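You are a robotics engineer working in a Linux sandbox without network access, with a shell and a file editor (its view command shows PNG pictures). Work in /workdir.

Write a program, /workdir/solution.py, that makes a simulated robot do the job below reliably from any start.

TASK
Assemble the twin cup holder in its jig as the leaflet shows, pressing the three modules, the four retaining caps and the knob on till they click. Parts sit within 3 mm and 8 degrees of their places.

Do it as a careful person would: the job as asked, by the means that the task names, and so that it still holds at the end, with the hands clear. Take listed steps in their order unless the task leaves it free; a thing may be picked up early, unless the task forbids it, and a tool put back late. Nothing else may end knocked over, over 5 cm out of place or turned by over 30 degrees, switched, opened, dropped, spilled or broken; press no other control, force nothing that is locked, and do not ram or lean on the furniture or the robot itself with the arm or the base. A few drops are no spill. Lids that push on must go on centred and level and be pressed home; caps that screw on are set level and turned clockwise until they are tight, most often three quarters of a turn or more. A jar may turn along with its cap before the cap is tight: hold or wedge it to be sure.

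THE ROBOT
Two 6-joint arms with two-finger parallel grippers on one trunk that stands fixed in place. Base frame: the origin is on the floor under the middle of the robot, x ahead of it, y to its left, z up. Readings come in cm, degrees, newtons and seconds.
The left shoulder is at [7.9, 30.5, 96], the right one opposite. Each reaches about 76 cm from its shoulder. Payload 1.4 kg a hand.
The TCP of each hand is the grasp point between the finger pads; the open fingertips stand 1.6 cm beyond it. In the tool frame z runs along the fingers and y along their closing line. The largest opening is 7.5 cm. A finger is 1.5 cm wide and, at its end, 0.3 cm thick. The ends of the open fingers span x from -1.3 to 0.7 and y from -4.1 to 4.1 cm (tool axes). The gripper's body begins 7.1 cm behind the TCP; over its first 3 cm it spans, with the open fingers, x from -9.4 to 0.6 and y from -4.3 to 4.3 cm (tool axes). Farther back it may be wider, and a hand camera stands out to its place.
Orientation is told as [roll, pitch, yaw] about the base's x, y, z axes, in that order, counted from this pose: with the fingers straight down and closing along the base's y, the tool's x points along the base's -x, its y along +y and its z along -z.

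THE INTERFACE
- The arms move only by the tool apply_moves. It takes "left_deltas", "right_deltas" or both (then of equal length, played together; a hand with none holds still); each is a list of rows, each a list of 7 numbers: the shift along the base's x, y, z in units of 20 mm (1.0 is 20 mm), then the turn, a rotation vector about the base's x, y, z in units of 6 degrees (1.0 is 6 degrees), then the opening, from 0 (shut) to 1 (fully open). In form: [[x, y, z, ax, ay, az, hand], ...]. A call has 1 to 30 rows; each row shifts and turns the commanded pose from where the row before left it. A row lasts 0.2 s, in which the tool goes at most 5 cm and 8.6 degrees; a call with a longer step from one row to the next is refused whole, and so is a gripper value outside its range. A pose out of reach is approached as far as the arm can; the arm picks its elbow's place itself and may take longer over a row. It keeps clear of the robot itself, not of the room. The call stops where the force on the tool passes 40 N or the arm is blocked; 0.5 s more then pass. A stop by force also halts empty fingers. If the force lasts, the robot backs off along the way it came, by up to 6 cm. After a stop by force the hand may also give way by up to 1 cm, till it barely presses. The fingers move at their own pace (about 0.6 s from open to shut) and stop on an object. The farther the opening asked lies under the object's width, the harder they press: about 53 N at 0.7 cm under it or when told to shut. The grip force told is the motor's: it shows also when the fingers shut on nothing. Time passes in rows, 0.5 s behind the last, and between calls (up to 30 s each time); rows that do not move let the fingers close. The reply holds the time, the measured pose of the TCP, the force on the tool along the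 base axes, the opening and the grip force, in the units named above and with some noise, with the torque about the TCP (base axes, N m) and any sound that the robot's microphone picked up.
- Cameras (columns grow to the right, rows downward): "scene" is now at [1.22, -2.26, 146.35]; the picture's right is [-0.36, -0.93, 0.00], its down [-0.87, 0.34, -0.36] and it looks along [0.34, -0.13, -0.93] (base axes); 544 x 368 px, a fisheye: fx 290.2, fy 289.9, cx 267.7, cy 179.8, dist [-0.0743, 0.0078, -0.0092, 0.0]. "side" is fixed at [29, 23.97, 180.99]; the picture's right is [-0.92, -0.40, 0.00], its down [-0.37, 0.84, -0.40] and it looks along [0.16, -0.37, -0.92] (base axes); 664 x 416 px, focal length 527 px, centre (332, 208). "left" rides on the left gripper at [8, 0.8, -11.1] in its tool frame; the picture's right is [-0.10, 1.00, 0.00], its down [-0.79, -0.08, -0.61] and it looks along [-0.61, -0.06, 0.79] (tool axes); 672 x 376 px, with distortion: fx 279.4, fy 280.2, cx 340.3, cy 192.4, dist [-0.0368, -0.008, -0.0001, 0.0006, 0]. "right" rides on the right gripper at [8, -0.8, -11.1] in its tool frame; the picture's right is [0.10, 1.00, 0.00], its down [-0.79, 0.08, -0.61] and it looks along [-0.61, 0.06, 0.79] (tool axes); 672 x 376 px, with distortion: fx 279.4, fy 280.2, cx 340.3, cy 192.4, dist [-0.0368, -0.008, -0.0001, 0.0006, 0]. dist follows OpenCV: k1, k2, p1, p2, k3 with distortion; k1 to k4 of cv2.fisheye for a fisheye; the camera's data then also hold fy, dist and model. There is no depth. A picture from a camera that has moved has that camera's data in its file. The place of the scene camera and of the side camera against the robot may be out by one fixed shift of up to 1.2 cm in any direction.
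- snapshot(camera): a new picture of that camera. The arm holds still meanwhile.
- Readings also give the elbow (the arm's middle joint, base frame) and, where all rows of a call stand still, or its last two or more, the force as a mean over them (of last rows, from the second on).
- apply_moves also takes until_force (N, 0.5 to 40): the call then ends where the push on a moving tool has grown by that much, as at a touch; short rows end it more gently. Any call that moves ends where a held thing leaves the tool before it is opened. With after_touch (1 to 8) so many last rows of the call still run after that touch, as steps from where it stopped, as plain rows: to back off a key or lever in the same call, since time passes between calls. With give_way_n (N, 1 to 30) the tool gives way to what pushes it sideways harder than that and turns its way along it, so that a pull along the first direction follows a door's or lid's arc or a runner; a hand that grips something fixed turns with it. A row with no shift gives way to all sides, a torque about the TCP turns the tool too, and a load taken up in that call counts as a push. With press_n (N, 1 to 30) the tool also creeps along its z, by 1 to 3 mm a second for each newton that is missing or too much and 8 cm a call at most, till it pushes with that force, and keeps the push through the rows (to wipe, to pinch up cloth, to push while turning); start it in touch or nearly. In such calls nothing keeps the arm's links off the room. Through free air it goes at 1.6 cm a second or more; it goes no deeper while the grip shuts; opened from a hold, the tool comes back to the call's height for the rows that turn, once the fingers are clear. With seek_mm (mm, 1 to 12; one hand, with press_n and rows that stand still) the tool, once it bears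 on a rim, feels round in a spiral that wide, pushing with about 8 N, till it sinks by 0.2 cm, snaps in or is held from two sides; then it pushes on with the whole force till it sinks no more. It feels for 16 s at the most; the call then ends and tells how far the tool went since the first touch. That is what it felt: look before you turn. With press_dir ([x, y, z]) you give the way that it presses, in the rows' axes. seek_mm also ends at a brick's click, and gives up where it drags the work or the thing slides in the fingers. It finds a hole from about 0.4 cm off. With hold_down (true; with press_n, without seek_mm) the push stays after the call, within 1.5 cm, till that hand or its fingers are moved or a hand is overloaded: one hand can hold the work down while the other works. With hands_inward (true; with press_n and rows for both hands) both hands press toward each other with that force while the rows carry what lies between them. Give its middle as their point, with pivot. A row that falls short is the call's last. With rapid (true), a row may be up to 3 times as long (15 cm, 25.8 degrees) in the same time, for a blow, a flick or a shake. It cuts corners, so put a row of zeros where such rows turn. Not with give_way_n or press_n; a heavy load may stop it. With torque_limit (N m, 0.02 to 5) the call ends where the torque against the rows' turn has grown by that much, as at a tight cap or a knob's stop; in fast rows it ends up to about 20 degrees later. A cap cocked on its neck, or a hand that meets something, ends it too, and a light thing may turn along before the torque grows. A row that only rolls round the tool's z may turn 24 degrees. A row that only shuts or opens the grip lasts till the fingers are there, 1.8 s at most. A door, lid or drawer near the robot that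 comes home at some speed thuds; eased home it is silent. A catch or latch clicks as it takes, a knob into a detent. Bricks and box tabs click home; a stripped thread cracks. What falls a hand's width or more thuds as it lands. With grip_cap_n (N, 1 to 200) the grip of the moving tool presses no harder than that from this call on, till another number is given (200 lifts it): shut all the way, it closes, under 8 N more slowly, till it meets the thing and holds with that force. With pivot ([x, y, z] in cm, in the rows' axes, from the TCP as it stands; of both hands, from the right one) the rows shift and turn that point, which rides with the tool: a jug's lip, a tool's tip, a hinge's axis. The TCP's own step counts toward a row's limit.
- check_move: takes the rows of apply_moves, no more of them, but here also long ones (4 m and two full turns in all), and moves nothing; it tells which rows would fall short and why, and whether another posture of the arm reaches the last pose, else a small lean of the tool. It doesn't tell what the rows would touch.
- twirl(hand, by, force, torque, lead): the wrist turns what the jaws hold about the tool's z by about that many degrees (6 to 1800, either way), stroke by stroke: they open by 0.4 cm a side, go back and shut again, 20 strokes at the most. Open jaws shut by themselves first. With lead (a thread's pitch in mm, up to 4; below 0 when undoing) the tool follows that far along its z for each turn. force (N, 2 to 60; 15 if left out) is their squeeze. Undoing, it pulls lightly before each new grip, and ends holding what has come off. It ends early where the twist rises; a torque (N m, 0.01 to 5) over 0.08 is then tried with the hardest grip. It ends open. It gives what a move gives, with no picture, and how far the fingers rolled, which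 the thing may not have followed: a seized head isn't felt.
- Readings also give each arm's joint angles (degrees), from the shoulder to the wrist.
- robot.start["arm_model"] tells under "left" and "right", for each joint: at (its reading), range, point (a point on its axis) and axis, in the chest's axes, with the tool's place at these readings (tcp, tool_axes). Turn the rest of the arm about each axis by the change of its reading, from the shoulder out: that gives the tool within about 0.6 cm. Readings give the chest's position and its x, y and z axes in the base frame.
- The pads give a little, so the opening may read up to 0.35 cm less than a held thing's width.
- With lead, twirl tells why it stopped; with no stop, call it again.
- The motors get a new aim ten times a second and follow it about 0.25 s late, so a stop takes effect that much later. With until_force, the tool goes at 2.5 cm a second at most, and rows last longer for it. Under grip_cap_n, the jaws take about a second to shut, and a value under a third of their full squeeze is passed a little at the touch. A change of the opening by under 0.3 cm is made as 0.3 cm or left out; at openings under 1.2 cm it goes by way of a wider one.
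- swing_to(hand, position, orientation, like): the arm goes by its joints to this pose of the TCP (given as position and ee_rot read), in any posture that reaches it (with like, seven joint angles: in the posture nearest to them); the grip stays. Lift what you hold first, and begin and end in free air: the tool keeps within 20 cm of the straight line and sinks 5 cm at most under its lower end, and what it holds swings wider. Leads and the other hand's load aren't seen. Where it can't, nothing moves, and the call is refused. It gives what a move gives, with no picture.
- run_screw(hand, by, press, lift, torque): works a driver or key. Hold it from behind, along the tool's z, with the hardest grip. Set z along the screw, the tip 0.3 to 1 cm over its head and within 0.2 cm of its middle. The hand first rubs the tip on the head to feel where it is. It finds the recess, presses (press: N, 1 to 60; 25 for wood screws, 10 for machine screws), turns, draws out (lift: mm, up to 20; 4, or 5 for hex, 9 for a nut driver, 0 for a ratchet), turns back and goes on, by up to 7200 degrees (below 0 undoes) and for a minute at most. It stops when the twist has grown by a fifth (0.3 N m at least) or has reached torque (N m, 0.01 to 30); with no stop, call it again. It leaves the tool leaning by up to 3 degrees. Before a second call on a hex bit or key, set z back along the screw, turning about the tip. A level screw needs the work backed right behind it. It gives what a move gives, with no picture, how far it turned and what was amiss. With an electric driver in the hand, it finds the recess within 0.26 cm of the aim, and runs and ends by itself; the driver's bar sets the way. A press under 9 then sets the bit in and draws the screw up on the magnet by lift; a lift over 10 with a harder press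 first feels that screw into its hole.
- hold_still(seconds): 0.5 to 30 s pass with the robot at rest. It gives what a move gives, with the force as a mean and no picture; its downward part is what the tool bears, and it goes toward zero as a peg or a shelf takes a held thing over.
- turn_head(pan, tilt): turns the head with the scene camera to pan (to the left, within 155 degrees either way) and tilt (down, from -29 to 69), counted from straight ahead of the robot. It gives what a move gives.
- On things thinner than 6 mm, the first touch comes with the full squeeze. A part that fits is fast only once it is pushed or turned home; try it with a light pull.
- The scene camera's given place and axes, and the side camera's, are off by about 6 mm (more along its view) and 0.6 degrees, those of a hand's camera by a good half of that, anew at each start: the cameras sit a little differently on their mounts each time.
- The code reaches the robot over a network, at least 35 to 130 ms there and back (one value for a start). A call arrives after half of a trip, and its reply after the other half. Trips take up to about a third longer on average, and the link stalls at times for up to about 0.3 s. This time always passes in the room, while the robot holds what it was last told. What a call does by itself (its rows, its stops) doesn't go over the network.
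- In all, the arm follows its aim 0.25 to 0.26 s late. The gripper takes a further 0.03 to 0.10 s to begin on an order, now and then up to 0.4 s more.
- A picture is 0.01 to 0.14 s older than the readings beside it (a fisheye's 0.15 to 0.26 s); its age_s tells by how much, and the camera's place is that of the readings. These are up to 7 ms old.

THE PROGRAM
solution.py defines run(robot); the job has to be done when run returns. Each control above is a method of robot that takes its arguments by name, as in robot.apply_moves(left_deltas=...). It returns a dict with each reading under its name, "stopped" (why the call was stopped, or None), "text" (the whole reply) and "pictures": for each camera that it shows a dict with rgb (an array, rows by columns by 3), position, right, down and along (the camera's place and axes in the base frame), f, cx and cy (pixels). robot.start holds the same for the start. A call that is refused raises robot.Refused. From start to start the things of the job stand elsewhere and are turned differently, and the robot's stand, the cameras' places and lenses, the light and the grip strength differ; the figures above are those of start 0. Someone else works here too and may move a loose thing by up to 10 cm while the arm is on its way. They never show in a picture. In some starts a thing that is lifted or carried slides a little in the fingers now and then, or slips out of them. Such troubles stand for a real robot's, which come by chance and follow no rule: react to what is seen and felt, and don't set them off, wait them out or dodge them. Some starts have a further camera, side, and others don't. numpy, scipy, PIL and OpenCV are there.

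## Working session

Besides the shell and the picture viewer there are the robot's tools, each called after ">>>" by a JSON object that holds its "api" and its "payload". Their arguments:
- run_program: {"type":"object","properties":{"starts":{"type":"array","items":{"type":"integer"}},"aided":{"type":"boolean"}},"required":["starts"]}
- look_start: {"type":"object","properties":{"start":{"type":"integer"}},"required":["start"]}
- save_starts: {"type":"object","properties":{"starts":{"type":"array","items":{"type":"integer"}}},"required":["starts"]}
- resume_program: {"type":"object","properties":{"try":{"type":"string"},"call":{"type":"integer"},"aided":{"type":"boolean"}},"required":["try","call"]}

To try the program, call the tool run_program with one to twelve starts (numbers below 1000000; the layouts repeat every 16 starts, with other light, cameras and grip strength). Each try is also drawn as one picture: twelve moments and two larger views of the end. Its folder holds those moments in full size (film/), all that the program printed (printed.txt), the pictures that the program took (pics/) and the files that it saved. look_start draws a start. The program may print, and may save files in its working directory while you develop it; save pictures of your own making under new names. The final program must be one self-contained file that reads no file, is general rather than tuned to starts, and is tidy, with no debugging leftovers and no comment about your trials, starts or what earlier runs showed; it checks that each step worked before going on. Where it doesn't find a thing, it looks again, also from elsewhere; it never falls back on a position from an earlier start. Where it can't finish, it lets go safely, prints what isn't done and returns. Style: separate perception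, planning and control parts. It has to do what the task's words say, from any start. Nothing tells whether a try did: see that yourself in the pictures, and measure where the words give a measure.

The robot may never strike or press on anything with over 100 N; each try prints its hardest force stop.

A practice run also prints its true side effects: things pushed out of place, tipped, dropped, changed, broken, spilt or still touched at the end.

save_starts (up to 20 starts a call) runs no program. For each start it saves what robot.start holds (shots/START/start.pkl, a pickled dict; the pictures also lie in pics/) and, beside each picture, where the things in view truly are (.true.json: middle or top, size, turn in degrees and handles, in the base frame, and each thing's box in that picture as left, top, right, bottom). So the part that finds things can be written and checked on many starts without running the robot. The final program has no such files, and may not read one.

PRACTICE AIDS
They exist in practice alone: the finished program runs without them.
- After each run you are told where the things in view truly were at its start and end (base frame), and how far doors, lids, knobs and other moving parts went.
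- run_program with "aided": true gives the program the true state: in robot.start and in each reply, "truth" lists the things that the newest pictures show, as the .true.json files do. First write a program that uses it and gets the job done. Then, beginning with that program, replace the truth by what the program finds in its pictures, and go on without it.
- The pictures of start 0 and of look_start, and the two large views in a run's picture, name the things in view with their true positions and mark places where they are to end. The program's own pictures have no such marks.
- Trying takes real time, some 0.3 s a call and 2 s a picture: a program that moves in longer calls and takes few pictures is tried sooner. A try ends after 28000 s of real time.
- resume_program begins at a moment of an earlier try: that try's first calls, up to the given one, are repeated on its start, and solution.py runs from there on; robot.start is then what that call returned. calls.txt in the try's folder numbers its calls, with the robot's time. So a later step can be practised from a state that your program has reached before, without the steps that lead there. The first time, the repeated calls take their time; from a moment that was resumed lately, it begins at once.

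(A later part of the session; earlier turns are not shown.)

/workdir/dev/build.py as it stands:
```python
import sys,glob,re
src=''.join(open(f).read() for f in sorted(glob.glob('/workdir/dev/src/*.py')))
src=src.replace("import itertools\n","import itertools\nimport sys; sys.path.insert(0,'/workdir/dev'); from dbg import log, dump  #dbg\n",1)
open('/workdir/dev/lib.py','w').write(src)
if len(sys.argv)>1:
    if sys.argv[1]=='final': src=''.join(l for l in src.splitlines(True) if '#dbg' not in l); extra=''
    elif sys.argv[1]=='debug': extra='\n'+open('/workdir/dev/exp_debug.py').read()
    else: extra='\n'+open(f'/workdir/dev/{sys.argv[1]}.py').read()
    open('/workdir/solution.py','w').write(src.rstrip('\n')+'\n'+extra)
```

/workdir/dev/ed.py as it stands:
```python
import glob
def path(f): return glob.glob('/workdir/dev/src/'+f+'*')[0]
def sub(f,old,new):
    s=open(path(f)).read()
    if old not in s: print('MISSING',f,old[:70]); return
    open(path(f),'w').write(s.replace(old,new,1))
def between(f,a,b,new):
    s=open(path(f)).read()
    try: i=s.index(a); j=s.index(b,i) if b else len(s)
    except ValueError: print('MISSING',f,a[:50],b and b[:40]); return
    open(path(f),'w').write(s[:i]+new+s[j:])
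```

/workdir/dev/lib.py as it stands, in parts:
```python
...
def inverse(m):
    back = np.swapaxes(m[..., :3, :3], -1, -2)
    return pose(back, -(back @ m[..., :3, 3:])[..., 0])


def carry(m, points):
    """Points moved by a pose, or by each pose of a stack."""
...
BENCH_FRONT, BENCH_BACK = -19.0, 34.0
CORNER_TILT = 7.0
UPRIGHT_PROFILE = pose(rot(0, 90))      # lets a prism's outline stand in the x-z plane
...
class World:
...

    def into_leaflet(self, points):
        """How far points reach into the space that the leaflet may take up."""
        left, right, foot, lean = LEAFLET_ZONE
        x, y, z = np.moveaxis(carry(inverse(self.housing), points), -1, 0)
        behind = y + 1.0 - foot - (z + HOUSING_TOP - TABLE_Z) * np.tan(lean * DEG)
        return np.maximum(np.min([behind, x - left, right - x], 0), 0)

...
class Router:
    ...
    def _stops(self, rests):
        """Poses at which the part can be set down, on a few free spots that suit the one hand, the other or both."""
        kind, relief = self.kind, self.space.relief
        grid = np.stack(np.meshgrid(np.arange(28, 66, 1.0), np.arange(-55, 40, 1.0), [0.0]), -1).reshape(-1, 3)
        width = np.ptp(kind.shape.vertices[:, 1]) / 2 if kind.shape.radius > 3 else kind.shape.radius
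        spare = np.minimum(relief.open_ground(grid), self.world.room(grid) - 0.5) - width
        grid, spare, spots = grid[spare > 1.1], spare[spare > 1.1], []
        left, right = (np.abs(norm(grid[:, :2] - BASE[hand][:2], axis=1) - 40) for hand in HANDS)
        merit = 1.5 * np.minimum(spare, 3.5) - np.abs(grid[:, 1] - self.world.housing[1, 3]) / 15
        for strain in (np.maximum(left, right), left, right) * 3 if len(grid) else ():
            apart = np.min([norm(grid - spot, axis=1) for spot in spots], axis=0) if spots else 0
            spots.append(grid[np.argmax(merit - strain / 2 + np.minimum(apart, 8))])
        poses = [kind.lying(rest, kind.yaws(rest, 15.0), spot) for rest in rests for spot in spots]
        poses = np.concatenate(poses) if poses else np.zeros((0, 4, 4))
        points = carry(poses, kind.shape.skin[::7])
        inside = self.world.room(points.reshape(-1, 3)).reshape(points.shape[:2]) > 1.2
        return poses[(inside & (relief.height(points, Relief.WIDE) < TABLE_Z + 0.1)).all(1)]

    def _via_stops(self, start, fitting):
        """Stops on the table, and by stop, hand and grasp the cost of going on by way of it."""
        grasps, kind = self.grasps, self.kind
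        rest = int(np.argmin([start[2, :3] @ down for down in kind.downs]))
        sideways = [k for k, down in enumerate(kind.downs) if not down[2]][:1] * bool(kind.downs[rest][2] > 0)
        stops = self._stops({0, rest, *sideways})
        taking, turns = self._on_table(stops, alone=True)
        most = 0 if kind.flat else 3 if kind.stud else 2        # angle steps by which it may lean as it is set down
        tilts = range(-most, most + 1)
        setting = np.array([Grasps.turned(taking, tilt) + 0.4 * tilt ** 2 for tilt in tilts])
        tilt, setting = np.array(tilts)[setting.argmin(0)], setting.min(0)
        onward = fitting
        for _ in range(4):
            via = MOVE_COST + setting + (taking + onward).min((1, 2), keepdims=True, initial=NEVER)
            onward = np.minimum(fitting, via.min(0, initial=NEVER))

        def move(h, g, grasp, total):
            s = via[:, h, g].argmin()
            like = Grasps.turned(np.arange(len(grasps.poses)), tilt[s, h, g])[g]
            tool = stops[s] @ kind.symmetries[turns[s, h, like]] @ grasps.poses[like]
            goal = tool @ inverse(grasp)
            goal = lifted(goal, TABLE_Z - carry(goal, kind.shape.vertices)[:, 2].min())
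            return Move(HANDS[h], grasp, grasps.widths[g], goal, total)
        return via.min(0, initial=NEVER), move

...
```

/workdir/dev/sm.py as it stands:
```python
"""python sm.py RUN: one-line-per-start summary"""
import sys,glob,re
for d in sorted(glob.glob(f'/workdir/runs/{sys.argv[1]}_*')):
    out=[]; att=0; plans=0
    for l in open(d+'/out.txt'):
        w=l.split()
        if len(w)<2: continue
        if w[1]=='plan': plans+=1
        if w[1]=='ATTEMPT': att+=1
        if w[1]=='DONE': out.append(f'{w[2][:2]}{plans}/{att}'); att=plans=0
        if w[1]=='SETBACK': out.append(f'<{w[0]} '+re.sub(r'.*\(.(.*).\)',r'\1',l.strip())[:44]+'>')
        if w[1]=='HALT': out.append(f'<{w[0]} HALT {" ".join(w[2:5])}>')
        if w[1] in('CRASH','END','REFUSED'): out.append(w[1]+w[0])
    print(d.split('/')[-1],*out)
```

```bash
cd /workdir/dev; cat > /tmp/e.py <<'E'
from ed import *
sub('55','''    def into_leaflet''','''    def brink(self, points):
        """How much nearer points lie to the bench's front edge than a part may tumble."""
        return np.maximum(BENCH_FRONT + TUMBLE - carry(inverse(self.housing), points)[..., 1], 0)

    def into_leaflet''')
sub('30','''CORNER_TILT''','''TUMBLE = 11.0       # how far a dropped part commonly gets
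CORNER_TILT''')
sub('62','''        for strain in (np.maximum(left, right), left, right) * 3 if len(grid) else ():
''','''        both, brink = np.maximum(left, right), self.world.brink(grid)
        strains = both + 2 * brink, left + brink, right + brink, both, left, right
        for strain in strains * 2 if len(grid) else ():
''')
sub('62','''        onward = fitting
''','''        setting += 0.3 * self.world.brink(stops[:, :3, 3])[:, None, None]
        onward = fitting
''')
E
python - < /tmp/e.py; python build.py; (python - 0 1 2 3 4 5 6 7 < plan_test.py > /tmp/q0.txt &
python - 8 9 10 11 12 13 14 15 < plan_test.py > /tmp/q1.txt; wait); cut -c1-330 /tmp/q0.txt /tmp/q1.txt
```

```text
0 11s mat L0>0[10] R15>15^1.0 |grip L15>15[8] R15>15^1.0 |grip DL68>68[35] L45>45 R15>15^1.0 |grip L5>5[10] R15>15^1.0 |grip L55>55[15] R20>20^1.0 |grip L40>40[12] R25>25^1.0 |lamp R15>15[16] L50>35 R15>15^1.0 |ring L35>35[8] R15>15 |beze R12>12[13]
1 14s mat L10>10[10] R15>15^1.0 |grip DL60>60[49] L50>50 L15>15^1.0 |grip L0>0[9] L20>20^1.0 |grip L35>35[12]^1.0 |grip L50>50[14] R25>25^1.0 |dimm R20>15[19] R50>30 R20>20^1.0 |lamp DR0>0[45] L40>40 R50>35 R15>15^1.0 |ring L45>45[10] L20>20 |beze R19>19[15]
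2 12s mat L0>0[10] R10>10^1.0 |grip L20>20[10] R10>10^1.0 |grip L35>35[12]^1.0 |grip L50>45[17] R20>20^1.0 |dimm R20>20[18] R50>30 R20>20^1.0 |lamp R40>40[21] R25>55 R15>15^1.0 |char R20>15[17] R50>35 R10>10^0.5 |ring R40>40[8] R15>15 |beze DR45>45[29] R35>35
3 15s mat L0>0[10] R15>15^1.0 |grip L35>35[9] R15>15^1.0 |grip L20>20[12] R15>15^1.0 |grip L10>10[10] R15>15^1.0 |grip L30>30[11] |grip L55>55[16] R20>20^1.0 |grip L10>10[13] R25>25^1.0 |dimm DR50>50[30] R20>20 L50>35 R15>15^1.0 |lamp DR58>58[31] R40>40 L50>35 R15>15^1.0 |ring L50>50[9] R15>15 |beze DR52>52[32] L50>50 R25>25 |kn
4 9s grip L5>5[11] R10>10^1.0 |grip L50>50[12] R10>10 |grip L55>55[17] R20>20^1.0 |grip L5>5[18] L35>35^1.0 |dimm R25>25[32] R50>35 R25>25^1.0 |lamp R5>5[17] R50>35 R15>15^1.0 |ring L50>50[11] L20>20 |ring R40>40[9] R15>15 |beze R40>40[16] R15>15
5 13s mat R0>0[8] R10>10^1.0 |mat DL72>72[50] L50>50 R15>15^1.0 |grip L20>20[9] R15>15^1.0 |grip L55>55[15] R15>15^1.0 |grip L10>10[12] R25>25^1.0 |dimm R0>0[17] R50>30 R15>15^1.0 |lamp R15>15[17] R50>30 R15>15^1.0 |char R10>10[16] R50>35 R10>10^0.5 |ring L45>45[9] R15>15 |ring R45>45[9] R15>15 |beze DR38>38[23] R45>45 R15>15
6 9s mat L15>15[11] R15>15^1.0 |grip L55>55[13] R15>15^1.0 |grip L0>0[11] R15>15^1.0 |grip DL72>72[38] L50>50 R20>20^1.0 |grip L20>20[14] R25>25^1.0 |dimm R5>5[17] R50>35 R15>15^1.0 |ring L40>40[8] R15>15 |ring R40>40[9] R15>15 |beze R6>6[13]
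7 12s mat L30>30[10] R15>15^1.0 |mat L0>0[11] R10>10^1.0 |grip L25>25[10] R15>15^1.0 |grip L15>15[12] R20>20^1.0 |grip DL60>60[32] L45>45 R20>20 |grip L0>0[13] R25>25^1.0 |dimm R5>5[17] L50>35 R20>20^1.0 |char R0>0[16] R50>35 R10>10^0.5 |ring L50>50[10] R15>15 |beze DR38>38[23] R45>45 R15>15
moves [235, np.float64(1512.7844383504391)] x of stops [ 0  6  8 12 43 26]
8 15s mat R45>45[9] R15>15^1.0 |grip L0>0[10] R15>15^1.0 |grip L15>15[10] R20>20 |grip L25>25[11] R20>20^1.0 |grip L15>15[13] R25>25^1.0 |lamp DR75>75[36] DR50>50 R25>25 L50>35 R15>15^1.0 |char R20>20[15] R50>35 R10>10^0.5 |ring R45>45[9] R15>15 |ring L50>50[9] R15>15 |beze R19>19[14]
9 12s mat L0>0[12] R10>10^1.0 |grip L5>5[10] R15>15^1.0 |grip L55>55[15] R20>20^1.0 |grip DL50>50[30] L25>25 R25>25^1.0 |lamp R15>15[16] L50>35 R15>15^1.0 |char R25>25[15] R50>35 R10>10^0.5 |ring R45>45[9] R15>15 |beze R13>13[14] |cap R50>50[10] R10>10
10 9s grip L15>15[10] R10>10^1.0 |grip L50>50[14] R10>10^1.0 |grip L0>0[11] R20>20^1.0 |dimm R20>20[17] L50>35 R15>15^1.0 |ring R50>50[10] R15>15 |ring R50>50[9] R15>15 |beze R13>13[15] |cap R50>50[10] R10>10
11 11s mat L15>15[9] R15>15^1.0 |grip L55>55[15] R20>20 |grip L25>25[14] R25>25^1.0 |dimm R5>5[17] R50>35 R20>20^1.0 |lamp R5>5[16] R50>35 R15>15^1.0 |char R5>5[15] R50>35 R10>10^0.5 |ring L50>50[9] R15>15 |ring R40>40[9] R15>15 |beze DR38>38[23] R45>45 R15>15
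12 14s grip L40>40[9] R15>15^1.0 |grip L0>0[9] R15>15^1.0 |grip L25>25[11] R15>15^1.0 |grip L15>15[11] R20>20^1.0 |grip L0>0[12] R25>25^1.0 |dimm R40>35[31] R50>35 R20>20^1.0 |lamp R0>0[17] R50>30 R15>15^1.0 |char DR75>75[39] R45>45 R50>35 R10>10^0.5 |ring L50>50[9] R15>15 |beze R13>13[14] |cap R50>50[9] R10>10
13 10s mat L0>0[11] R15>15^1.0 |grip DL58>58[32] L45>45 R20>20^1.0 |grip L0>0[13] R25>25^1.0 |dimm R20>20[18] L50>35 R20>20^1.0 |lamp R45>45[21] R50>30 R15>15^1.0 |ring L25>25[8] R15>15 |beze R30>30[16]
14 12s mat L25>25[13] R10>10^1.0 |grip L5>5[12] R25>25^1.0 |grip L50>50[16] R30>30^1.0 |dimm DR68>68[36] R45>45 L25>55 R25>25^1.0 |char L0>0[14] R50>35 R10>10^0.5 |ring L50>50[11] L20>20 |beze R50>50[17] R20>20
15 12s mat L0>0[12] R10>10^1.0 |grip L45>45[13] R15>15^1.0 |grip L10>10[12] R25>25^1.0 |dimm R40>40[18] L50>35 R15>15^1.0 |lamp DR68>68[37] R45>40 R50>35 R15>15^1.0 |ring L40>40[8] R15>15 |beze R13>13[14]
moves [222, np.float64(1305.0965470796245)] x of stops [ 0  4  0 18 47 17]
```

```bash
cd /workdir/dev; python build.py debug; rm -rf ../runs/01[0-8]_*/log.pkl ../runs/00*/log.pkl
```

```text
(no output)
```

>>> {"api": "run_program", "payload": {"starts": [100,103,106,107,108,109,110,111,112,113]}}

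```text
start 100: the program ran to its end; ended at 1750 s after 1065 calls; force stops 1, the hardest at 40 N; side effects: none; picture: runs/028_start100/film.png
truly, at the start (base frame, cm): blue well mat middle [40.1, 29.2, 74.4], turned -177.0 degrees; white light ring middle [71.4, 8.9, 74.4], turned -94.0 degrees; blue well mat middle [38.0, 7.5, 74.4], turned 142.0 degrees; white light ring middle [67.1, -31.0, 74.4], turned 5.0 degrees; orange grip finger middle [49.8, 23.2, 75.4], turned -38.0 degrees; orange grip finger middle [68.7, 19.1, 75.4], turned -178.0 degrees; orange grip finger middle [74.2, 17.4, 75.4], turned 16.0 degrees; orange grip finger middle [55.0, 35.8, 75.4], turned 118.0 degrees; orange grip finger middle [54.8, 22.4, 75.4], turned -66.0 degrees; orange grip finger middle [59.2, 12.6, 75.4], turned -116.0 degrees; black trim bezel middle [66.4, -11.0, 74.4], turned 75.0 degrees; black charger module middle [35.5, -3.0, 75.0], turned 148.0 degrees; yellow lamp module middle [47.7, -27.6, 74.7], turned 93.0 degrees; green dimmer module middle [59.0, -33.2, 74.9], turned 94.0 degrees; silver dimmer knob middle [49.4, -36.4, 74.7], turned -2.0 degrees; white retaining cap middle [40.1, -13.1, 74.6], turned 90.0 degrees
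truly, at the end (base frame, cm): blue well mat middle [50.3, -1.9, 75.3], turned 93.0 degrees; white light ring middle [50.3, -1.9, 80.4], turned 112.0 degrees; blue well mat middle [50.4, -13.3, 75.3], turned 90.0 degrees; white light ring middle [50.4, -13.2, 80.4], turned 152.0 degrees; orange grip finger middle [50.4, -17.5, 79.3], turned -91.0 degrees; orange grip finger middle [54.7, -13.3, 79.3], turned 0.0 degrees; orange grip finger middle [46.2, -13.3, 79.3], turned 180.0 degrees; orange grip finger middle [54.7, -1.9, 79.3], turned 0.0 degrees; orange grip finger middle [50.4, 2.5, 79.3], turned 90.0 degrees; orange grip finger middle [46.2, -1.8, 79.3], turned 180.0 degrees; black trim bezel middle [50.4, -7.5, 81.2], turned -90.0 degrees; black charger module middle [46.4, -7.5, 79.9], turned 90.0 degrees; yellow lamp module middle [50.4, -7.5, 79.3], turned 90.0 degrees; green dimmer module middle [54.4, -7.5, 80.2], turned 180.0 degrees; silver dimmer knob middle [54.5, -7.5, 82.5], turned 42.0 degrees; white retaining cap middle [46.0, -17.5, 82.3], turned -120.0 degrees

start 103: the program ran to its end; ended at 1499 s after 944 calls; force stops 1, the hardest at 40 N; side effects: none; picture: runs/028_start103/film.png
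truly, at the start (base frame, cm): blue well mat middle [41.3, 16.8, 74.4], turned -113.0 degrees; white light ring middle [69.3, 8.4, 74.4], turned -116.0 degrees; blue well mat middle [57.1, 8.5, 74.4], turned -117.0 degrees; white light ring middle [59.0, -34.3, 74.4], turned -175.0 degrees; orange grip finger middle [43.0, 3.7, 75.4], turned -81.0 degrees; orange grip finger middle [41.0, 25.5, 75.4], turned -8.0 degrees; orange grip finger middle [56.4, 23.0, 75.4], turned 99.0 degrees; orange grip finger middle [35.7, 4.8, 75.4], turned -138.0 degrees; orange grip finger middle [56.9, 16.7, 75.4], turned 127.0 degrees; orange grip finger middle [74.3, 17.9, 75.4], turned -137.0 degrees; black trim bezel middle [70.1, -14.3, 74.4], turned -91.0 degrees; black charger module middle [50.3, -38.8, 75.0], turned 140.0 degrees; yellow lamp module middle [65.0, -43.5, 74.7], turned 145.0 degrees; green dimmer module middle [47.8, -28.3, 74.9], turned 157.0 degrees; silver dimmer knob middle [39.6, -23.4, 74.7], turned 148.0 degrees; white retaining cap middle [56.2, -27.1, 74.6], turned -100.0 degrees
truly, at the end (base frame, cm): blue well mat middle [50.5, -18.3, 75.3], turned -87.0 degrees; white light ring middle [50.4, -6.7, 80.4], turned 103.0 degrees; blue well mat middle [50.4, -6.9, 75.3], turned 90.0 degrees; white light ring middle [50.4, -18.1, 80.4], turned -175.0 degrees; orange grip finger middle [46.2, -6.8, 79.3], turned 180.0 degrees; orange grip finger middle [54.7, -6.8, 79.3], turned 0.0 degrees; orange grip finger middle [50.4, -22.5, 79.3], turned -90.0 degrees; orange grip finger middle [46.2, -18.2, 79.3], turned 180.0 degrees; orange grip finger middle [50.5, -2.5, 79.3], turned 90.0 degrees; orange grip finger middle [54.7, -18.2, 79.3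], turned 0.0 degrees; black trim bezel middle [50.5, -12.5, 81.2], turned -90.0 degrees; black charger module middle [46.5, -12.5, 79.9], turned 89.0 degrees; yellow lamp module middle [50.5, -12.5, 79.3], turned -90.0 degrees; green dimmer module middle [54.5, -12.5, 80.2], turned 89.0 degrees; silver dimmer knob middle [54.5, -12.5, 82.5], turned 163.0 degrees; white retaining cap middle [54.8, -22.5, 82.3], turned -98.0 degrees

start 106: the program ran to its end; ended at 1532 s after 965 calls; force stops 1, the hardest at 40 N; side effects: none; picture: runs/028_start106/film.png
truly, at the start (base frame, cm): blue well mat middle [47.5, 2.4, 74.4], turned 110.0 degrees; white light ring middle [68.3, -4.7, 74.4], turned -99.0 degrees; blue well mat middle [57.3, -2.5, 74.4], turned -90.0 degrees; white light ring middle [71.4, -43.2, 74.4], turned -94.0 degrees; orange grip finger middle [39.7, 4.2, 75.4], turned -148.0 degrees; orange grip finger middle [42.1, -6.3, 75.4], turned 132.0 degrees; orange grip finger middle [65.4, 9.3, 75.4], turned -82.0 degrees; orange grip finger middle [36.3, -1.3, 75.4], turned 26.0 degrees; orange grip finger middle [50.5, 12.4, 75.4], turned 178.0 degrees; orange grip finger middle [35.2, 11.0, 75.4], turned -127.0 degrees; black trim bezel middle [68.7, -22.8, 74.4], turned -91.0 degrees; black charger module middle [46.7, -44.4, 75.0], turned 113.0 degrees; yellow lamp module middle [62.2, -40.2, 74.7], turned -171.0 degrees; green dimmer module middle [41.7, -50.8, 74.9], turned -10.0 degrees; silver dimmer knob middle [38.0, -41.1, 74.7], turned 168.0 degrees; white retaining cap middle [60.7, -55.3, 74.6], turned 118.0 degrees
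truly, at the end (base frame, cm): blue well mat middle [50.4, -28.3, 75.3], turned 89.0 degrees; white light ring middle [50.4, -16.8, 80.4], turned 114.0 degrees; blue well mat middle [50.4, -16.8, 75.3], turned -89.0 degrees; white light ring middle [50.5, -28.1, 80.4], turned -148.0 degrees; orange grip finger middle [46.3, -28.2, 79.3], turned -180.0 degrees; orange grip finger middle [50.5, -12.5, 79.3], turned 90.0 degrees; orange grip finger middle [50.5, -32.4, 79.3], turned -90.0 degrees; orange grip finger middle [46.2, -16.8, 79.3], turned 180.0 degrees; orange grip finger middle [54.7, -16.8, 79.3], turned 0.0 degrees; orange grip finger middle [54.8, -28.2, 79.3], turned 0.0 degrees; black trim bezel middle [50.5, -22.5, 81.2], turned -90.0 degrees; black charger module middle [46.5, -22.5, 79.9], turned -90.0 degrees; yellow lamp module middle [50.5, -22.5, 79.3], turned -90.0 degrees; green dimmer module middle [54.5, -22.5, 80.2], turned -180.0 degrees; silver dimmer knob middle [54.6, -22.5, 82.5], turned 76.0 degrees; white retaining cap middle [46.1, -12.5, 82.3], turned -61.0 degrees

start 107: the program ran to its end; ended at 1509 s after 950 calls; force stops 0; side effects: none; picture: runs/028_start107/film.png
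truly, at the start (base frame, cm): blue well mat middle [55.3, 13.5, 74.4], turned 7.0 degrees; white light ring middle [68.1, 5.7, 74.4], turned 178.0 degrees; blue well mat middle [36.5, -18.6, 74.4], turned 113.0 degrees; white light ring middle [67.5, -37.3, 74.4], turned 60.0 degrees; orange grip finger middle [57.3, 3.5, 75.4], turned -29.0 degrees; orange grip finger middle [39.8, -8.0, 75.4], turned 154.0 degrees; orange grip finger middle [74.0, 15.7, 75.4], turned -23.0 degrees; orange grip finger middle [35.2, -3.9, 75.4], turned -128.0 degrees; orange grip finger middle [60.0, 26.3, 75.4], turned -4.0 degrees; orange grip finger middle [38.0, 8.0, 75.4], turned -144.0 degrees; black trim bezel middle [68.4, -12.6, 74.4], turned -86.0 degrees; black charger module middle [37.0, -33.8, 75.0], turned -58.0 degrees; yellow lamp module middle [35.4, -26.5, 74.7], turned -167.0 degrees; green dimmer module middle [44.1, -38.9, 74.9], turned -85.0 degrees; silver dimmer knob middle [50.8, -31.1, 74.7], turned -82.0 degrees; white retaining cap middle [35.0, -44.4, 74.6], turned 19.0 degrees
truly, at the end (base frame, cm): blue well mat middle [50.4, -6.9, 75.3], turned -91.0 degrees; white light ring middle [50.5, -6.7, 80.4], turned 40.0 degrees; blue well mat middle [50.3, -18.3, 75.3], turned 91.0 degrees; white light ring middle [50.4, -18.2, 80.4], turned 147.0 degrees; orange grip finger middle [50.4, -22.5, 79.3], turned -90.0 degrees; orange grip finger middle [54.7, -18.3, 79.3], turned 0.0 degrees; orange grip finger middle [46.2, -18.2, 79.3], turned -180.0 degrees; orange grip finger middle [54.7, -6.8, 79.3], turned -1.0 degrees; orange grip finger middle [50.5, -2.6, 79.3], turned 89.0 degrees; black trim bezel middle [50.4, -12.6, 81.2], turned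 -90.0 degrees; black charger module middle [46.4, -12.5, 79.9], turned -90.0 degrees; yellow lamp module middle [50.4, -12.5, 79.3], turned -90.0 degrees; green dimmer module middle [54.5, -12.5, 80.2], turned -180.0 degrees; silver dimmer knob middle [54.5, -12.5, 82.5], turned 156.0 degrees; white retaining cap middle [54.9, -2.5, 82.3], turned 147.0 degrees; white retaining cap middle [46.1, -2.5, 82.3], turned -93.0 degrees

start 108: the program ran to its end; ended at 1605 s after 1017 calls; force stops 1, the hardest at 40 N; side effects: none; picture: runs/028_start108/film.png
truly, at the start (base frame, cm): blue well mat middle [38.0, -17.8, 74.4], turned 104.0 degrees; white light ring middle [68.2, 9.1, 74.4], turned -98.0 degrees; blue well mat middle [40.1, 6.5, 74.4], turned 23.0 degrees; white light ring middle [59.6, -32.5, 74.4], turned -104.0 degrees; orange grip finger middle [45.4, 21.3, 75.4], turned -150.0 degrees; orange grip finger middle [35.0, 13.6, 75.4], turned 174.0 degrees; orange grip finger middle [56.8, 4.3, 75.4], turned 111.0 degrees; orange grip finger middle [50.0, 8.2, 75.4], turned -141.0 degrees; orange grip finger middle [52.8, 20.8, 75.4], turned -131.0 degrees; orange grip finger middle [59.7, 17.9, 75.4], turned 50.0 degrees; black trim bezel middle [67.0, -12.5, 74.4], turned -90.0 degrees; black charger module middle [76.3, -42.1, 75.0], turned -175.0 degrees; yellow lamp module middle [39.1, -35.4, 74.7], turned 51.0 degrees; green dimmer module middle [59.7, -42.4, 74.9], turned -147.0 degrees; silver dimmer knob middle [49.5, -31.1, 74.7], turned 63.0 degrees; white retaining cap middle [53.2, -43.7, 74.6], turned -12.0 degrees
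truly, at the end (base frame, cm): blue well mat middle [50.4, -18.3, 75.3], turned 89.0 degrees; white light ring middle [50.5, -6.8, 80.4], turned 121.0 degrees; blue well mat middle [50.4, -6.9, 75.3], turned -91.0 degrees; white light ring middle [50.4, -18.2, 80.4], turned -105.0 degrees; orange grip finger middle [54.8, -6.9, 79.3], turned 0.0 degrees; orange grip finger middle [46.2, -18.2, 79.3], turned 179.0 degrees; orange grip finger middle [46.3, -6.8, 79.3], turned 180.0 degrees; orange grip finger middle [50.6, -2.6, 79.3], turned 90.0 degrees; orange grip finger middle [54.7, -18.3, 79.3], turned 0.0 degrees; orange grip finger middle [50.4, -22.5, 79.3], turned -91.0 degrees; black trim bezel middle [50.5, -12.6, 81.2], turned -91.0 degrees; black charger module middle [46.5, -12.5, 79.9], turned 90.0 degrees; yellow lamp module middle [50.5, -12.6, 79.3], turned -90.0 degrees; green dimmer module middle [54.5, -12.6, 80.2], turned -90.0 degrees; silver dimmer knob middle [54.5, -12.6, 82.5], turned -75.0 degrees; white retaining cap middle [55.0, -2.6, 82.3], turned 46.0 degrees

start 109: the program ran to its end; ended at 1620 s after 1042 calls; force stops 1, the hardest at 40 N; side effects: none; picture: runs/028_start109/film.png
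truly, at the start (base frame, cm): blue well mat middle [43.1, 5.4, 74.4], turned -12.0 degrees; white light ring middle [59.3, 12.9, 74.4], turned -27.0 degrees; blue well mat middle [46.8, 24.8, 74.4], turned 41.0 degrees; white light ring middle [59.0, -34.1, 74.4], turned 14.0 degrees; orange grip finger middle [73.6, 10.0, 75.4], turned -179.0 degrees; orange grip finger middle [40.7, -18.4, 75.4], turned -147.0 degrees; orange grip finger middle [34.8, 18.3, 75.4], turned -94.0 degrees; orange grip finger middle [41.3, -1.5, 75.4], turned 87.0 degrees; orange grip finger middle [35.8, 10.2, 75.4], turned 128.0 degrees; orange grip finger middle [52.4, 4.0, 75.4], turned -43.0 degrees; black trim bezel middle [65.1, -8.5, 74.4], turned -88.0 degrees; black charger module middle [35.4, -22.9, 75.0], turned 29.0 degrees; yellow lamp module middle [68.3, -40.5, 74.7], turned -73.0 degrees; green dimmer module middle [55.7, -42.4, 74.9], turned -8.0 degrees; silver dimmer knob middle [37.0, -35.9, 74.7], turned -117.0 degrees; white retaining cap middle [48.5, -30.4, 74.6], turned 14.0 degrees
truly, at the end (base frame, cm): blue well mat middle [50.3, -6.9, 75.3], turned -89.0 degrees; white light ring middle [50.4, -6.8, 80.4], turned -42.0 degrees; blue well mat middle [50.3, -18.3, 75.3], turned 91.0 degrees; white light ring middle [50.5, -18.2, 80.4], turned 24.0 degrees; orange grip finger middle [54.7, -18.2, 79.3], turned 0.0 degrees; orange grip finger middle [46.2, -18.2, 79.3], turned -180.0 degrees; orange grip finger middle [54.7, -6.8, 79.3], turned 0.0 degrees; orange grip finger middle [46.1, -6.8, 79.3], turned 180.0 degrees; orange grip finger middle [50.4, -2.5, 79.3], turned 90.0 degrees; orange grip finger middle [50.4, -22.5, 79.3], turned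 -90.0 degrees; black trim bezel middle [50.4, -12.6, 81.2], turned -90.0 degrees; black charger module middle [46.4, -12.5, 79.9], turned 90.0 degrees; yellow lamp module middle [50.4, -12.5, 79.3], turned -90.0 degrees; green dimmer module middle [54.5, -12.5, 80.2], turned 180.0 degrees; silver dimmer knob middle [54.5, -12.5, 82.5], turned -168.0 degrees; white retaining cap middle [46.0, -22.5, 82.3], turned 13.0 degrees

start 110: the program ran to its end; ended at 1486 s after 932 calls; force stops 1, the hardest at 40 N; side effects: none; picture: runs/028_start110/film.png
truly, at the start (base frame, cm): blue well mat middle [48.0, 30.8, 74.4], turned -30.0 degrees; white light ring middle [70.0, 12.5, 74.4], turned -75.0 degrees; blue well mat middle [56.6, 13.5, 74.4], turned -29.0 degrees; white light ring middle [62.6, -29.0, 74.4], turned -115.0 degrees; orange grip finger middle [44.0, 7.1, 75.4], turned -165.0 degrees; orange grip finger middle [69.1, 21.4, 75.4], turned -160.0 degrees; orange grip finger middle [38.8, 0.1, 75.4], turned -41.0 degrees; orange grip finger middle [38.4, 11.0, 75.4], turned -155.0 degrees; orange grip finger middle [47.3, 13.3, 75.4], turned 49.0 degrees; orange grip finger middle [50.2, 22.2, 75.4], turned 6.0 degrees; black trim bezel middle [69.0, -8.3, 74.4], turned -77.0 degrees; black charger module middle [40.1, -7.7, 75.0], turned -65.0 degrees; yellow lamp module middle [38.5, -37.4, 74.7], turned 42.0 degrees; green dimmer module middle [74.0, -37.0, 74.9], turned 18.0 degrees; silver dimmer knob middle [42.4, -28.4, 74.7], turned 164.0 degrees; white retaining cap middle [37.8, -21.9, 74.6], turned 130.0 degrees
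truly, at the end (base frame, cm): blue well mat middle [50.3, -13.3, 75.3], turned 91.0 degrees; white light ring middle [50.4, -1.8, 80.4], turned 133.0 degrees; blue well mat middle [50.4, -1.8, 75.3], turned -90.0 degrees; white light ring middle [50.3, -13.2, 80.4], turned -106.0 degrees; orange grip finger middle [46.2, -13.2, 79.3], turned 179.0 degrees; orange grip finger middle [54.7, -1.8, 79.3], turned 0.0 degrees; orange grip finger middle [46.2, -1.8, 79.3], turned -179.0 degrees; orange grip finger middle [50.4, -17.5, 79.3], turned -90.0 degrees; orange grip finger middle [50.5, 2.5, 79.3], turned 90.0 degrees; orange grip finger middle [54.7, -13.2, 79.3], turned 0.0 degrees; black trim bezel middle [50.4, -7.6, 81.2], turned -90.0 degrees; black charger module middle [46.4, -7.5, 79.9], turned -90.0 degrees; yellow lamp module middle [50.4, -7.5, 79.3], turned 90.0 degrees; green dimmer module middle [54.5, -7.5, 80.2], turned 180.0 degrees; silver dimmer knob middle [54.5, -7.5, 82.5], turned -92.0 degrees; white retaining cap middle [54.8, -17.5, 82.3], turned -126.0 degrees

start 111: the program ran to its end; ended at 1768 s after 1063 calls; force stops 0; side effects: none; picture: runs/028_start111/film.png
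truly, at the start (base frame, cm): blue well mat middle [47.5, 28.9, 74.4], turned -89.0 degrees; white light ring middle [64.0, 6.8, 74.4], turned -94.0 degrees; blue well mat middle [49.0, 12.1, 74.4], turned -89.0 degrees; white light ring middle [57.8, -32.5, 74.4], turned -91.0 degrees; orange grip finger middle [46.8, 3.7, 75.4], turned -155.0 degrees; orange grip finger middle [53.0, 21.8, 75.4], turned -39.0 degrees; orange grip finger middle [56.5, 7.9, 75.4], turned -159.0 degrees; orange grip finger middle [61.2, 19.2, 75.4], turned -78.0 degrees; orange grip finger middle [35.5, -3.7, 75.4], turned 72.0 degrees; orange grip finger middle [41.5, 8.7, 75.4], turned -126.0 degrees; black trim bezel middle [67.2, -11.2, 74.4], turned -88.0 degrees; black charger module middle [38.3, -27.8, 75.0], turned -147.0 degrees; yellow lamp module middle [76.8, -41.1, 74.7], turned -80.0 degrees; green dimmer module middle [67.2, -36.5, 74.9], turned -16.0 degrees; silver dimmer knob middle [53.9, -40.4, 74.7], turned -88.0 degrees; white retaining cap middle [48.4, -31.6, 74.6], turned 93.0 degrees
truly, at the end (base frame, cm): blue well mat middle [50.4, -18.3, 75.3], turned 93.0 degrees; white light ring middle [50.4, -6.8, 80.4], turned 150.0 degrees; blue well mat middle [50.4, -6.9, 75.3], turned 90.0 degrees; white light ring middle [50.4, -18.2, 80.4], turned -77.0 degrees; orange grip finger middle [46.2, -6.8, 79.3], turned 180.0 degrees; orange grip finger middle [54.7, -6.9, 79.3], turned 0.0 degrees; orange grip finger middle [50.5, -2.5, 79.3], turned 90.0 degrees; orange grip finger middle [54.7, -18.2, 79.3], turned 0.0 degrees; orange grip finger middle [50.4, -22.5, 79.3], turned -90.0 degrees; orange grip finger middle [46.2, -18.2, 79.3], turned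 -180.0 degrees; black trim bezel middle [50.4, -12.5, 81.2], turned -90.0 degrees; black charger module middle [46.4, -12.5, 79.9], turned 90.0 degrees; yellow lamp module middle [50.4, -12.5, 79.3], turned -90.0 degrees; green dimmer module middle [54.4, -12.5, 80.2], turned 180.0 degrees; silver dimmer knob middle [54.5, -12.5, 82.5], turned -60.0 degrees; white retaining cap middle [54.9, -2.5, 82.3], turned 179.0 degrees

start 112: the program ran to its end; ended at 1633 s after 991 calls; force stops 0; side effects: none; picture: runs/028_start112/film.png
truly, at the start (base frame, cm): blue well mat middle [41.3, 3.1, 74.4], turned 157.0 degrees; white light ring middle [59.1, 2.6, 74.4], turned 18.0 degrees; blue well mat middle [44.0, 15.5, 74.4], turned 63.0 degrees; white light ring middle [65.6, -39.3, 74.4], turned 86.0 degrees; orange grip finger middle [38.9, -21.6, 75.4], turned 28.0 degrees; orange grip finger middle [69.2, 7.1, 75.4], turned 62.0 degrees; orange grip finger middle [51.4, 11.9, 75.4], turned -92.0 degrees; orange grip finger middle [70.3, -1.2, 75.4], turned 152.0 degrees; orange grip finger middle [50.3, 7.5, 75.4], turned -14.0 degrees; orange grip finger middle [62.9, 13.5, 75.4], turned 179.0 degrees; black trim bezel middle [67.0, -17.5, 74.4], turned -90.0 degrees; black charger module middle [55.8, -44.2, 75.0], turned 15.0 degrees; yellow lamp module middle [47.7, -41.3, 74.7], turned -141.0 degrees; green dimmer module middle [38.2, -29.1, 74.9], turned -49.0 degrees; silver dimmer knob middle [35.8, -34.9, 74.7], turned -1.0 degrees; white retaining cap middle [35.6, -39.1, 74.6], turned 57.0 degrees
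truly, at the end (base frame, cm): blue well mat middle [50.4, -11.9, 75.3], turned 90.0 degrees; white light ring middle [50.4, -11.8, 80.4], turned -133.0 degrees; blue well mat middle [50.3, -23.2, 75.3], turned 90.0 degrees; white light ring middle [50.3, -23.2, 80.4], turned 72.0 degrees; orange grip finger middle [50.4, -27.5, 79.3], turned -90.0 degrees; orange grip finger middle [54.7, -11.8, 79.3], turned 0.0 degrees; orange grip finger middle [46.2, -23.2, 79.3], turned -180.0 degrees; orange grip finger middle [50.4, -7.6, 79.3], turned 90.0 degrees; orange grip finger middle [46.2, -11.8, 79.3], turned -180.0 degrees; orange grip finger middle [54.7, -23.3, 79.3], turned 0.0 degrees; black trim bezel middle [50.5, -17.5, 81.2], turned -91.0 degrees; black charger module middle [46.4, -17.5, 79.9], turned 90.0 degrees; yellow lamp module middle [50.4, -17.5, 79.3], turned 90.0 degrees; green dimmer module middle [54.5, -17.5, 80.2], turned 180.0 degrees; silver dimmer knob middle [54.5, -17.5, 82.5], turned -24.0 degrees; white retaining cap middle [46.1, -7.5, 82.3], turned 31.0 degrees

start 113: the program ran to its end; ended at 1484 s after 919 calls; force stops 1, the hardest at 40 N; side effects: none; picture: runs/028_start113/film.png
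truly, at the start (base frame, cm): blue well mat middle [52.7, 19.7, 74.4], turned -85.0 degrees; white light ring middle [68.5, 12.0, 74.4], turned -90.0 degrees; blue well mat middle [42.3, 11.9, 74.4], turned 90.0 degrees; white light ring middle [65.6, -27.3, 74.4], turned 68.0 degrees; orange grip finger middle [41.3, -2.7, 75.4], turned -108.0 degrees; orange grip finger middle [35.4, -4.4, 75.4], turned -163.0 degrees; orange grip finger middle [75.5, 7.9, 75.4], turned -80.0 degrees; orange grip finger middle [69.3, 23.7, 75.4], turned 29.0 degrees; orange grip finger middle [35.2, 23.7, 75.4], turned 108.0 degrees; orange grip finger middle [60.9, 25.9, 75.4], turned -124.0 degrees; black trim bezel middle [66.3, -7.3, 74.4], turned -96.0 degrees; black charger module middle [37.8, -21.4, 75.0], turned -143.0 degrees; yellow lamp module middle [41.8, -7.8, 74.7], turned -58.0 degrees; green dimmer module middle [49.6, -25.6, 74.9], turned 59.0 degrees; silver dimmer knob middle [52.4, -37.9, 74.7], turned -86.0 degrees; white retaining cap middle [44.6, -26.1, 74.6], turned 121.0 degrees
truly, at the end (base frame, cm): blue well mat middle [50.4, -13.3, 75.3], turned -90.0 degrees; white light ring middle [50.5, -1.8, 80.4], turned -153.0 degrees; blue well mat middle [50.4, -1.7, 75.3], turned 89.0 degrees; white light ring middle [50.4, -13.2, 80.4], turned 99.0 degrees; orange grip finger middle [46.2, -13.2, 79.3], turned 180.0 degrees; orange grip finger middle [46.2, -1.8, 79.3], turned 180.0 degrees; orange grip finger middle [54.7, -1.9, 79.3], turned 1.0 degrees; orange grip finger middle [54.7, -13.2, 79.3], turned 1.0 degrees; orange grip finger middle [50.5, 2.4, 79.3], turned 90.0 degrees; orange grip finger middle [50.5, -17.4, 79.3], turned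 -90.0 degrees; black trim bezel middle [50.4, -7.6, 81.2], turned -90.0 degrees; black charger module middle [46.4, -7.5, 79.9], turned 90.0 degrees; yellow lamp module middle [50.4, -7.5, 79.3], turned 90.0 degrees; green dimmer module middle [54.5, -7.5, 80.2], turned 180.0 degrees; silver dimmer knob middle [54.5, -7.5, 82.5], turned -41.0 degrees; white retaining cap middle [46.1, 2.5, 82.3], turned 2.0 degrees
```

```bash
cd /workdir/dev; python sm.py 028 2>&1 | tail -80; ls /workdir/runs | tail -15
```

```text
028_start100 ma1/1 ma1/1 gr1/2 gr2/1 <490 a grip finger won't go into its place> gr3/8 gr2/1 gr3/1 gr2/1 di6/1 <1036 HALT stopped in row> la3/1 ch2/2 ri2/1 ri2/1 be2/1 ca1/1 ca1/1 ca1/1 ca1/5 kn1/1 END1750
028_start103 ma2/1 ma2/1 gr1/1 <277 a grip finger is not where it should be> gr2/1 gr1/1 gr2/1 gr3/4 gr2/1 di3/2 <922 HALT stopped in row> la3/1 ch3/1 ri1/2 ri2/1 be3/1 ca1/1 ca1/1 ca1/1 ca1/1 kn1/1 END1499
028_start106 ma1/1 ma1/1 gr1/1 gr1/1 gr1/1 gr2/1 gr2/1 gr2/1 di4/1 la3/1 <899 HALT stopped in row> ch3/1 ri2/1 ri2/1 be1/1 ca1/1 ca1/1 ca1/1 ca2/1 <1458 a knob won't go into its place> kn2/8 END1532
028_start107 ma1/2 <148 a mat is not where it should be> ma3/1 gr1/1 gr2/1 gr1/1 gr1/1 gr2/1 gr2/2 di3/2 la3/1 ch2/1 ri2/1 ri2/1 be3/1 ca1/1 ca1/1 ca1/1 ca1/1 kn1/2 END1509
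028_start108 ma1/1 ma1/1 gr1/1 gr1/2 gr2/1 gr2/1 gr2/1 gr2/2 di3/5 <909 HALT stopped in row> la3/1 ch5/1 ri1/1 ri2/1 <1208 HALT stopped in row> <1212 ight hand): the held thing left the tool; th> be3/1 ca1/1 ca1/1 ca1/1 ca1/2 kn1/2 END1605
028_start109 <158 HALT a pose is> ma1/3 ma2/1 gr1/1 gr1/1 gr1/1 gr1/1 gr2/1 gr2/2 di3/3 <902 HALT stopped in row> la4/1 ch2/1 ri1/2 ri1/1 <1276 a bezel won't go into its place> be3/8 ca1/1 ca1/1 ca1/1 ca1/2 kn1/1 END1620
028_start110 ma1/1 ma4/1 gr1/1 gr1/2 <352 the grip missed a grip finger> gr2/1 gr1/1 gr2/1 <529 a grip finger is not where it should be> gr5/1 di4/2 <938 HALT stopped in row> la3/1 ch2/1 ri1/1 ri2/1 be2/1 ca1/1 ca1/1 ca1/1 ca1/1 kn1/1 END1486
028_start111 ma2/1 <344 a mat won't go into its place> ma3/7 gr1/1 gr1/1 gr1/1 gr1/1 gr2/1 gr2/2 di3/1 la4/1 <1120 a charger is not where it should be> ch4/1 ri1/1 ri2/1 be3/1 ca2/1 ca1/1 ca1/1 ca1/1 kn1/1 END1768
028_start112 ma1/1 ma2/1 gr1/1 gr2/1 gr3/1 gr2/1 gr2/2 gr2/2 di2/2 la3/1 ch3/1 ri2/1 ri1/1 be1/2 ca1/2 ca1/1 ca1/1 ca3/2 kn1/2 END1633
028_start113 ma1/2 ma2/1 gr1/1 gr1/1 <424 the grip missed a grip finger> <432 the grip missed a grip finger> gr9/1 gr2/1 gr2/1 gr1/1 di3/2 la2/1 <1015 HALT stopped in row> ch2/1 ri1/1 ri1/1 be2/1 ca1/1 ca1/1 ca1/1 ca1/1 kn2/1 END1484
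027_start92
027_start95
027_start97
027_start98
027_start99
028_start100
028_start103
028_start106
028_start107
028_start108
028_start109
028_start110
028_start111
028_start112
028_start113
```

```bash
cd /workdir/runs; grep -n -E "HALT|TEXT" 028_*/out.txt | cut -c1-400 | head -60
```

```text
028_start100/out.txt:537:916   TEXT heard snap
028_start100/out.txt:587:1036   TEXT heard snap
028_start100/out.txt:588:1036   HALT stopped in row 3 (right hand): the force on the tool passed its limit at 40 N (the readings are from after the stop); the commanded pose is now the measured one [-.15 9.38 4.44 1.52 -1.15 .35]
028_start100/out.txt:644:1155   TEXT heard snap
028_start100/out.txt:782:1447   TEXT heard snap
028_start100/out.txt:810:1503   TEXT heard snap
028_start100/out.txt:843:1563   TEXT heard snap
028_start100/out.txt:933:1689   TEXT heard snap
028_start100/out.txt:966:1740   TEXT heard snap
028_start103/out.txt:484:800   TEXT heard snap
028_start103/out.txt:535:922   TEXT heard snap
028_start103/out.txt:536:922   HALT stopped in row 3 (right hand): the force on the tool passed its limit at 40 N (the readings are from after the stop); the commanded pose is now the measured one [.00 8.99 4.26 .18 -.05 .30]
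028_start103/out.txt:585:1033   TEXT heard snap
028_start103/out.txt:717:1292   TEXT heard snap
028_start103/out.txt:744:1344   TEXT heard snap
028_start103/out.txt:770:1389   TEXT heard snap
028_start103/out.txt:799:1433   TEXT heard snap
028_start103/out.txt:835:1489   TEXT heard snap
028_start106/out.txt:400:652   TEXT heard snap
028_start106/out.txt:447:774   TEXT heard snap
028_start106/out.txt:500:899   TEXT heard snap
028_start106/out.txt:501:899   HALT stopped in row 3 (right hand): the force on the tool passed its limit at 40 N (the readings are from after the stop); the commanded pose is now the measured one [-.02 7.94 3.98 -1.82 -.49 -.05]
028_start106/out.txt:623:1128   TEXT heard snap
028_start106/out.txt:652:1176   TEXT heard snap
028_start106/out.txt:682:1224   TEXT heard snap
028_start106/out.txt:723:1303   TEXT heard snap
028_start106/out.txt:894:1524   TEXT heard snap
028_start107/out.txt:442:738   TEXT heard snap
028_start107/out.txt:499:867   TEXT heard snap
028_start107/out.txt:547:965   TEXT heard snap
028_start107/out.txt:692:1264   TEXT heard snap
028_start107/out.txt:724:1316   TEXT heard snap
028_start107/out.txt:751:1361   TEXT heard snap
028_start107/out.txt:786:1410   TEXT heard snap
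028_start107/out.txt:838:1498   TEXT heard snap
028_start108/out.txt:524:802   TEXT heard snap
028_start108/out.txt:572:909   TEXT heard snap
028_start108/out.txt:573:909   HALT stopped in row 3 (right hand): the force on the tool passed its limit at 40 N (the readings are from after the stop); the commanded pose is now the measured one [-.13 8.37 4.71 -1.25 -.24 .45]
028_start108/out.txt:638:1072   TEXT heard snap
028_start108/out.txt:707:1208   HALT stopped in row 5 (right hand): the held thing left the tool; the commanded pose is now the measured one [-.07 -2.55 -.28 .01 .75 .87]
028_start108/out.txt:778:1334   TEXT heard snap
028_start108/out.txt:811:1388   TEXT heard snap
028_start108/out.txt:842:1438   TEXT heard snap
028_start108/out.txt:894:1516   TEXT heard snap
028_start108/out.txt:939:1595   TEXT heard snap
028_start109/out.txt:128:158   TEXT right hand out of reach, approached as far as the arm can row 1 (row 1: the arm can't take that pose from this posture; short by .0 cm and 3.0 degrees)
028_start109/out.txt:129:158   HALT a pose is out of reach [-.10 3.37 2.82 -3.70 -.85 -1.62]
028_start109/out.txt:485:761   TEXT heard snap
028_start109/out.txt:546:902   HALT stopped in row 3 (right hand): the force on the tool passed its limit at 40 N (the readings are from after the stop); the commanded pose is now the measured one [.03 8.35 5.33 -2.12 .33 .07]
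028_start109/out.txt:556:917   TEXT heard snap
028_start109/out.txt:598:1001   TEXT heard snap
028_start109/out.txt:865:1402   TEXT heard snap
028_start109/out.txt:895:1450   TEXT heard snap
028_start109/out.txt:926:1502   TEXT heard snap
028_start109/out.txt:971:1566   TEXT heard snap
028_start109/out.txt:1000:1610   TEXT heard snap
028_start110/out.txt:457:831   TEXT heard snap
028_start110/out.txt:505:938   TEXT heard snap
028_start110/out.txt:506:938   HALT stopped in row 4 (right hand): the force on the tool passed its limit at 40 N (the readings are from after the stop); the commanded pose is now the measured one [-.21 9.04 4.88 -.57 -.91 .50]
028_start110/out.txt:558:1031   TEXT heard snap
```

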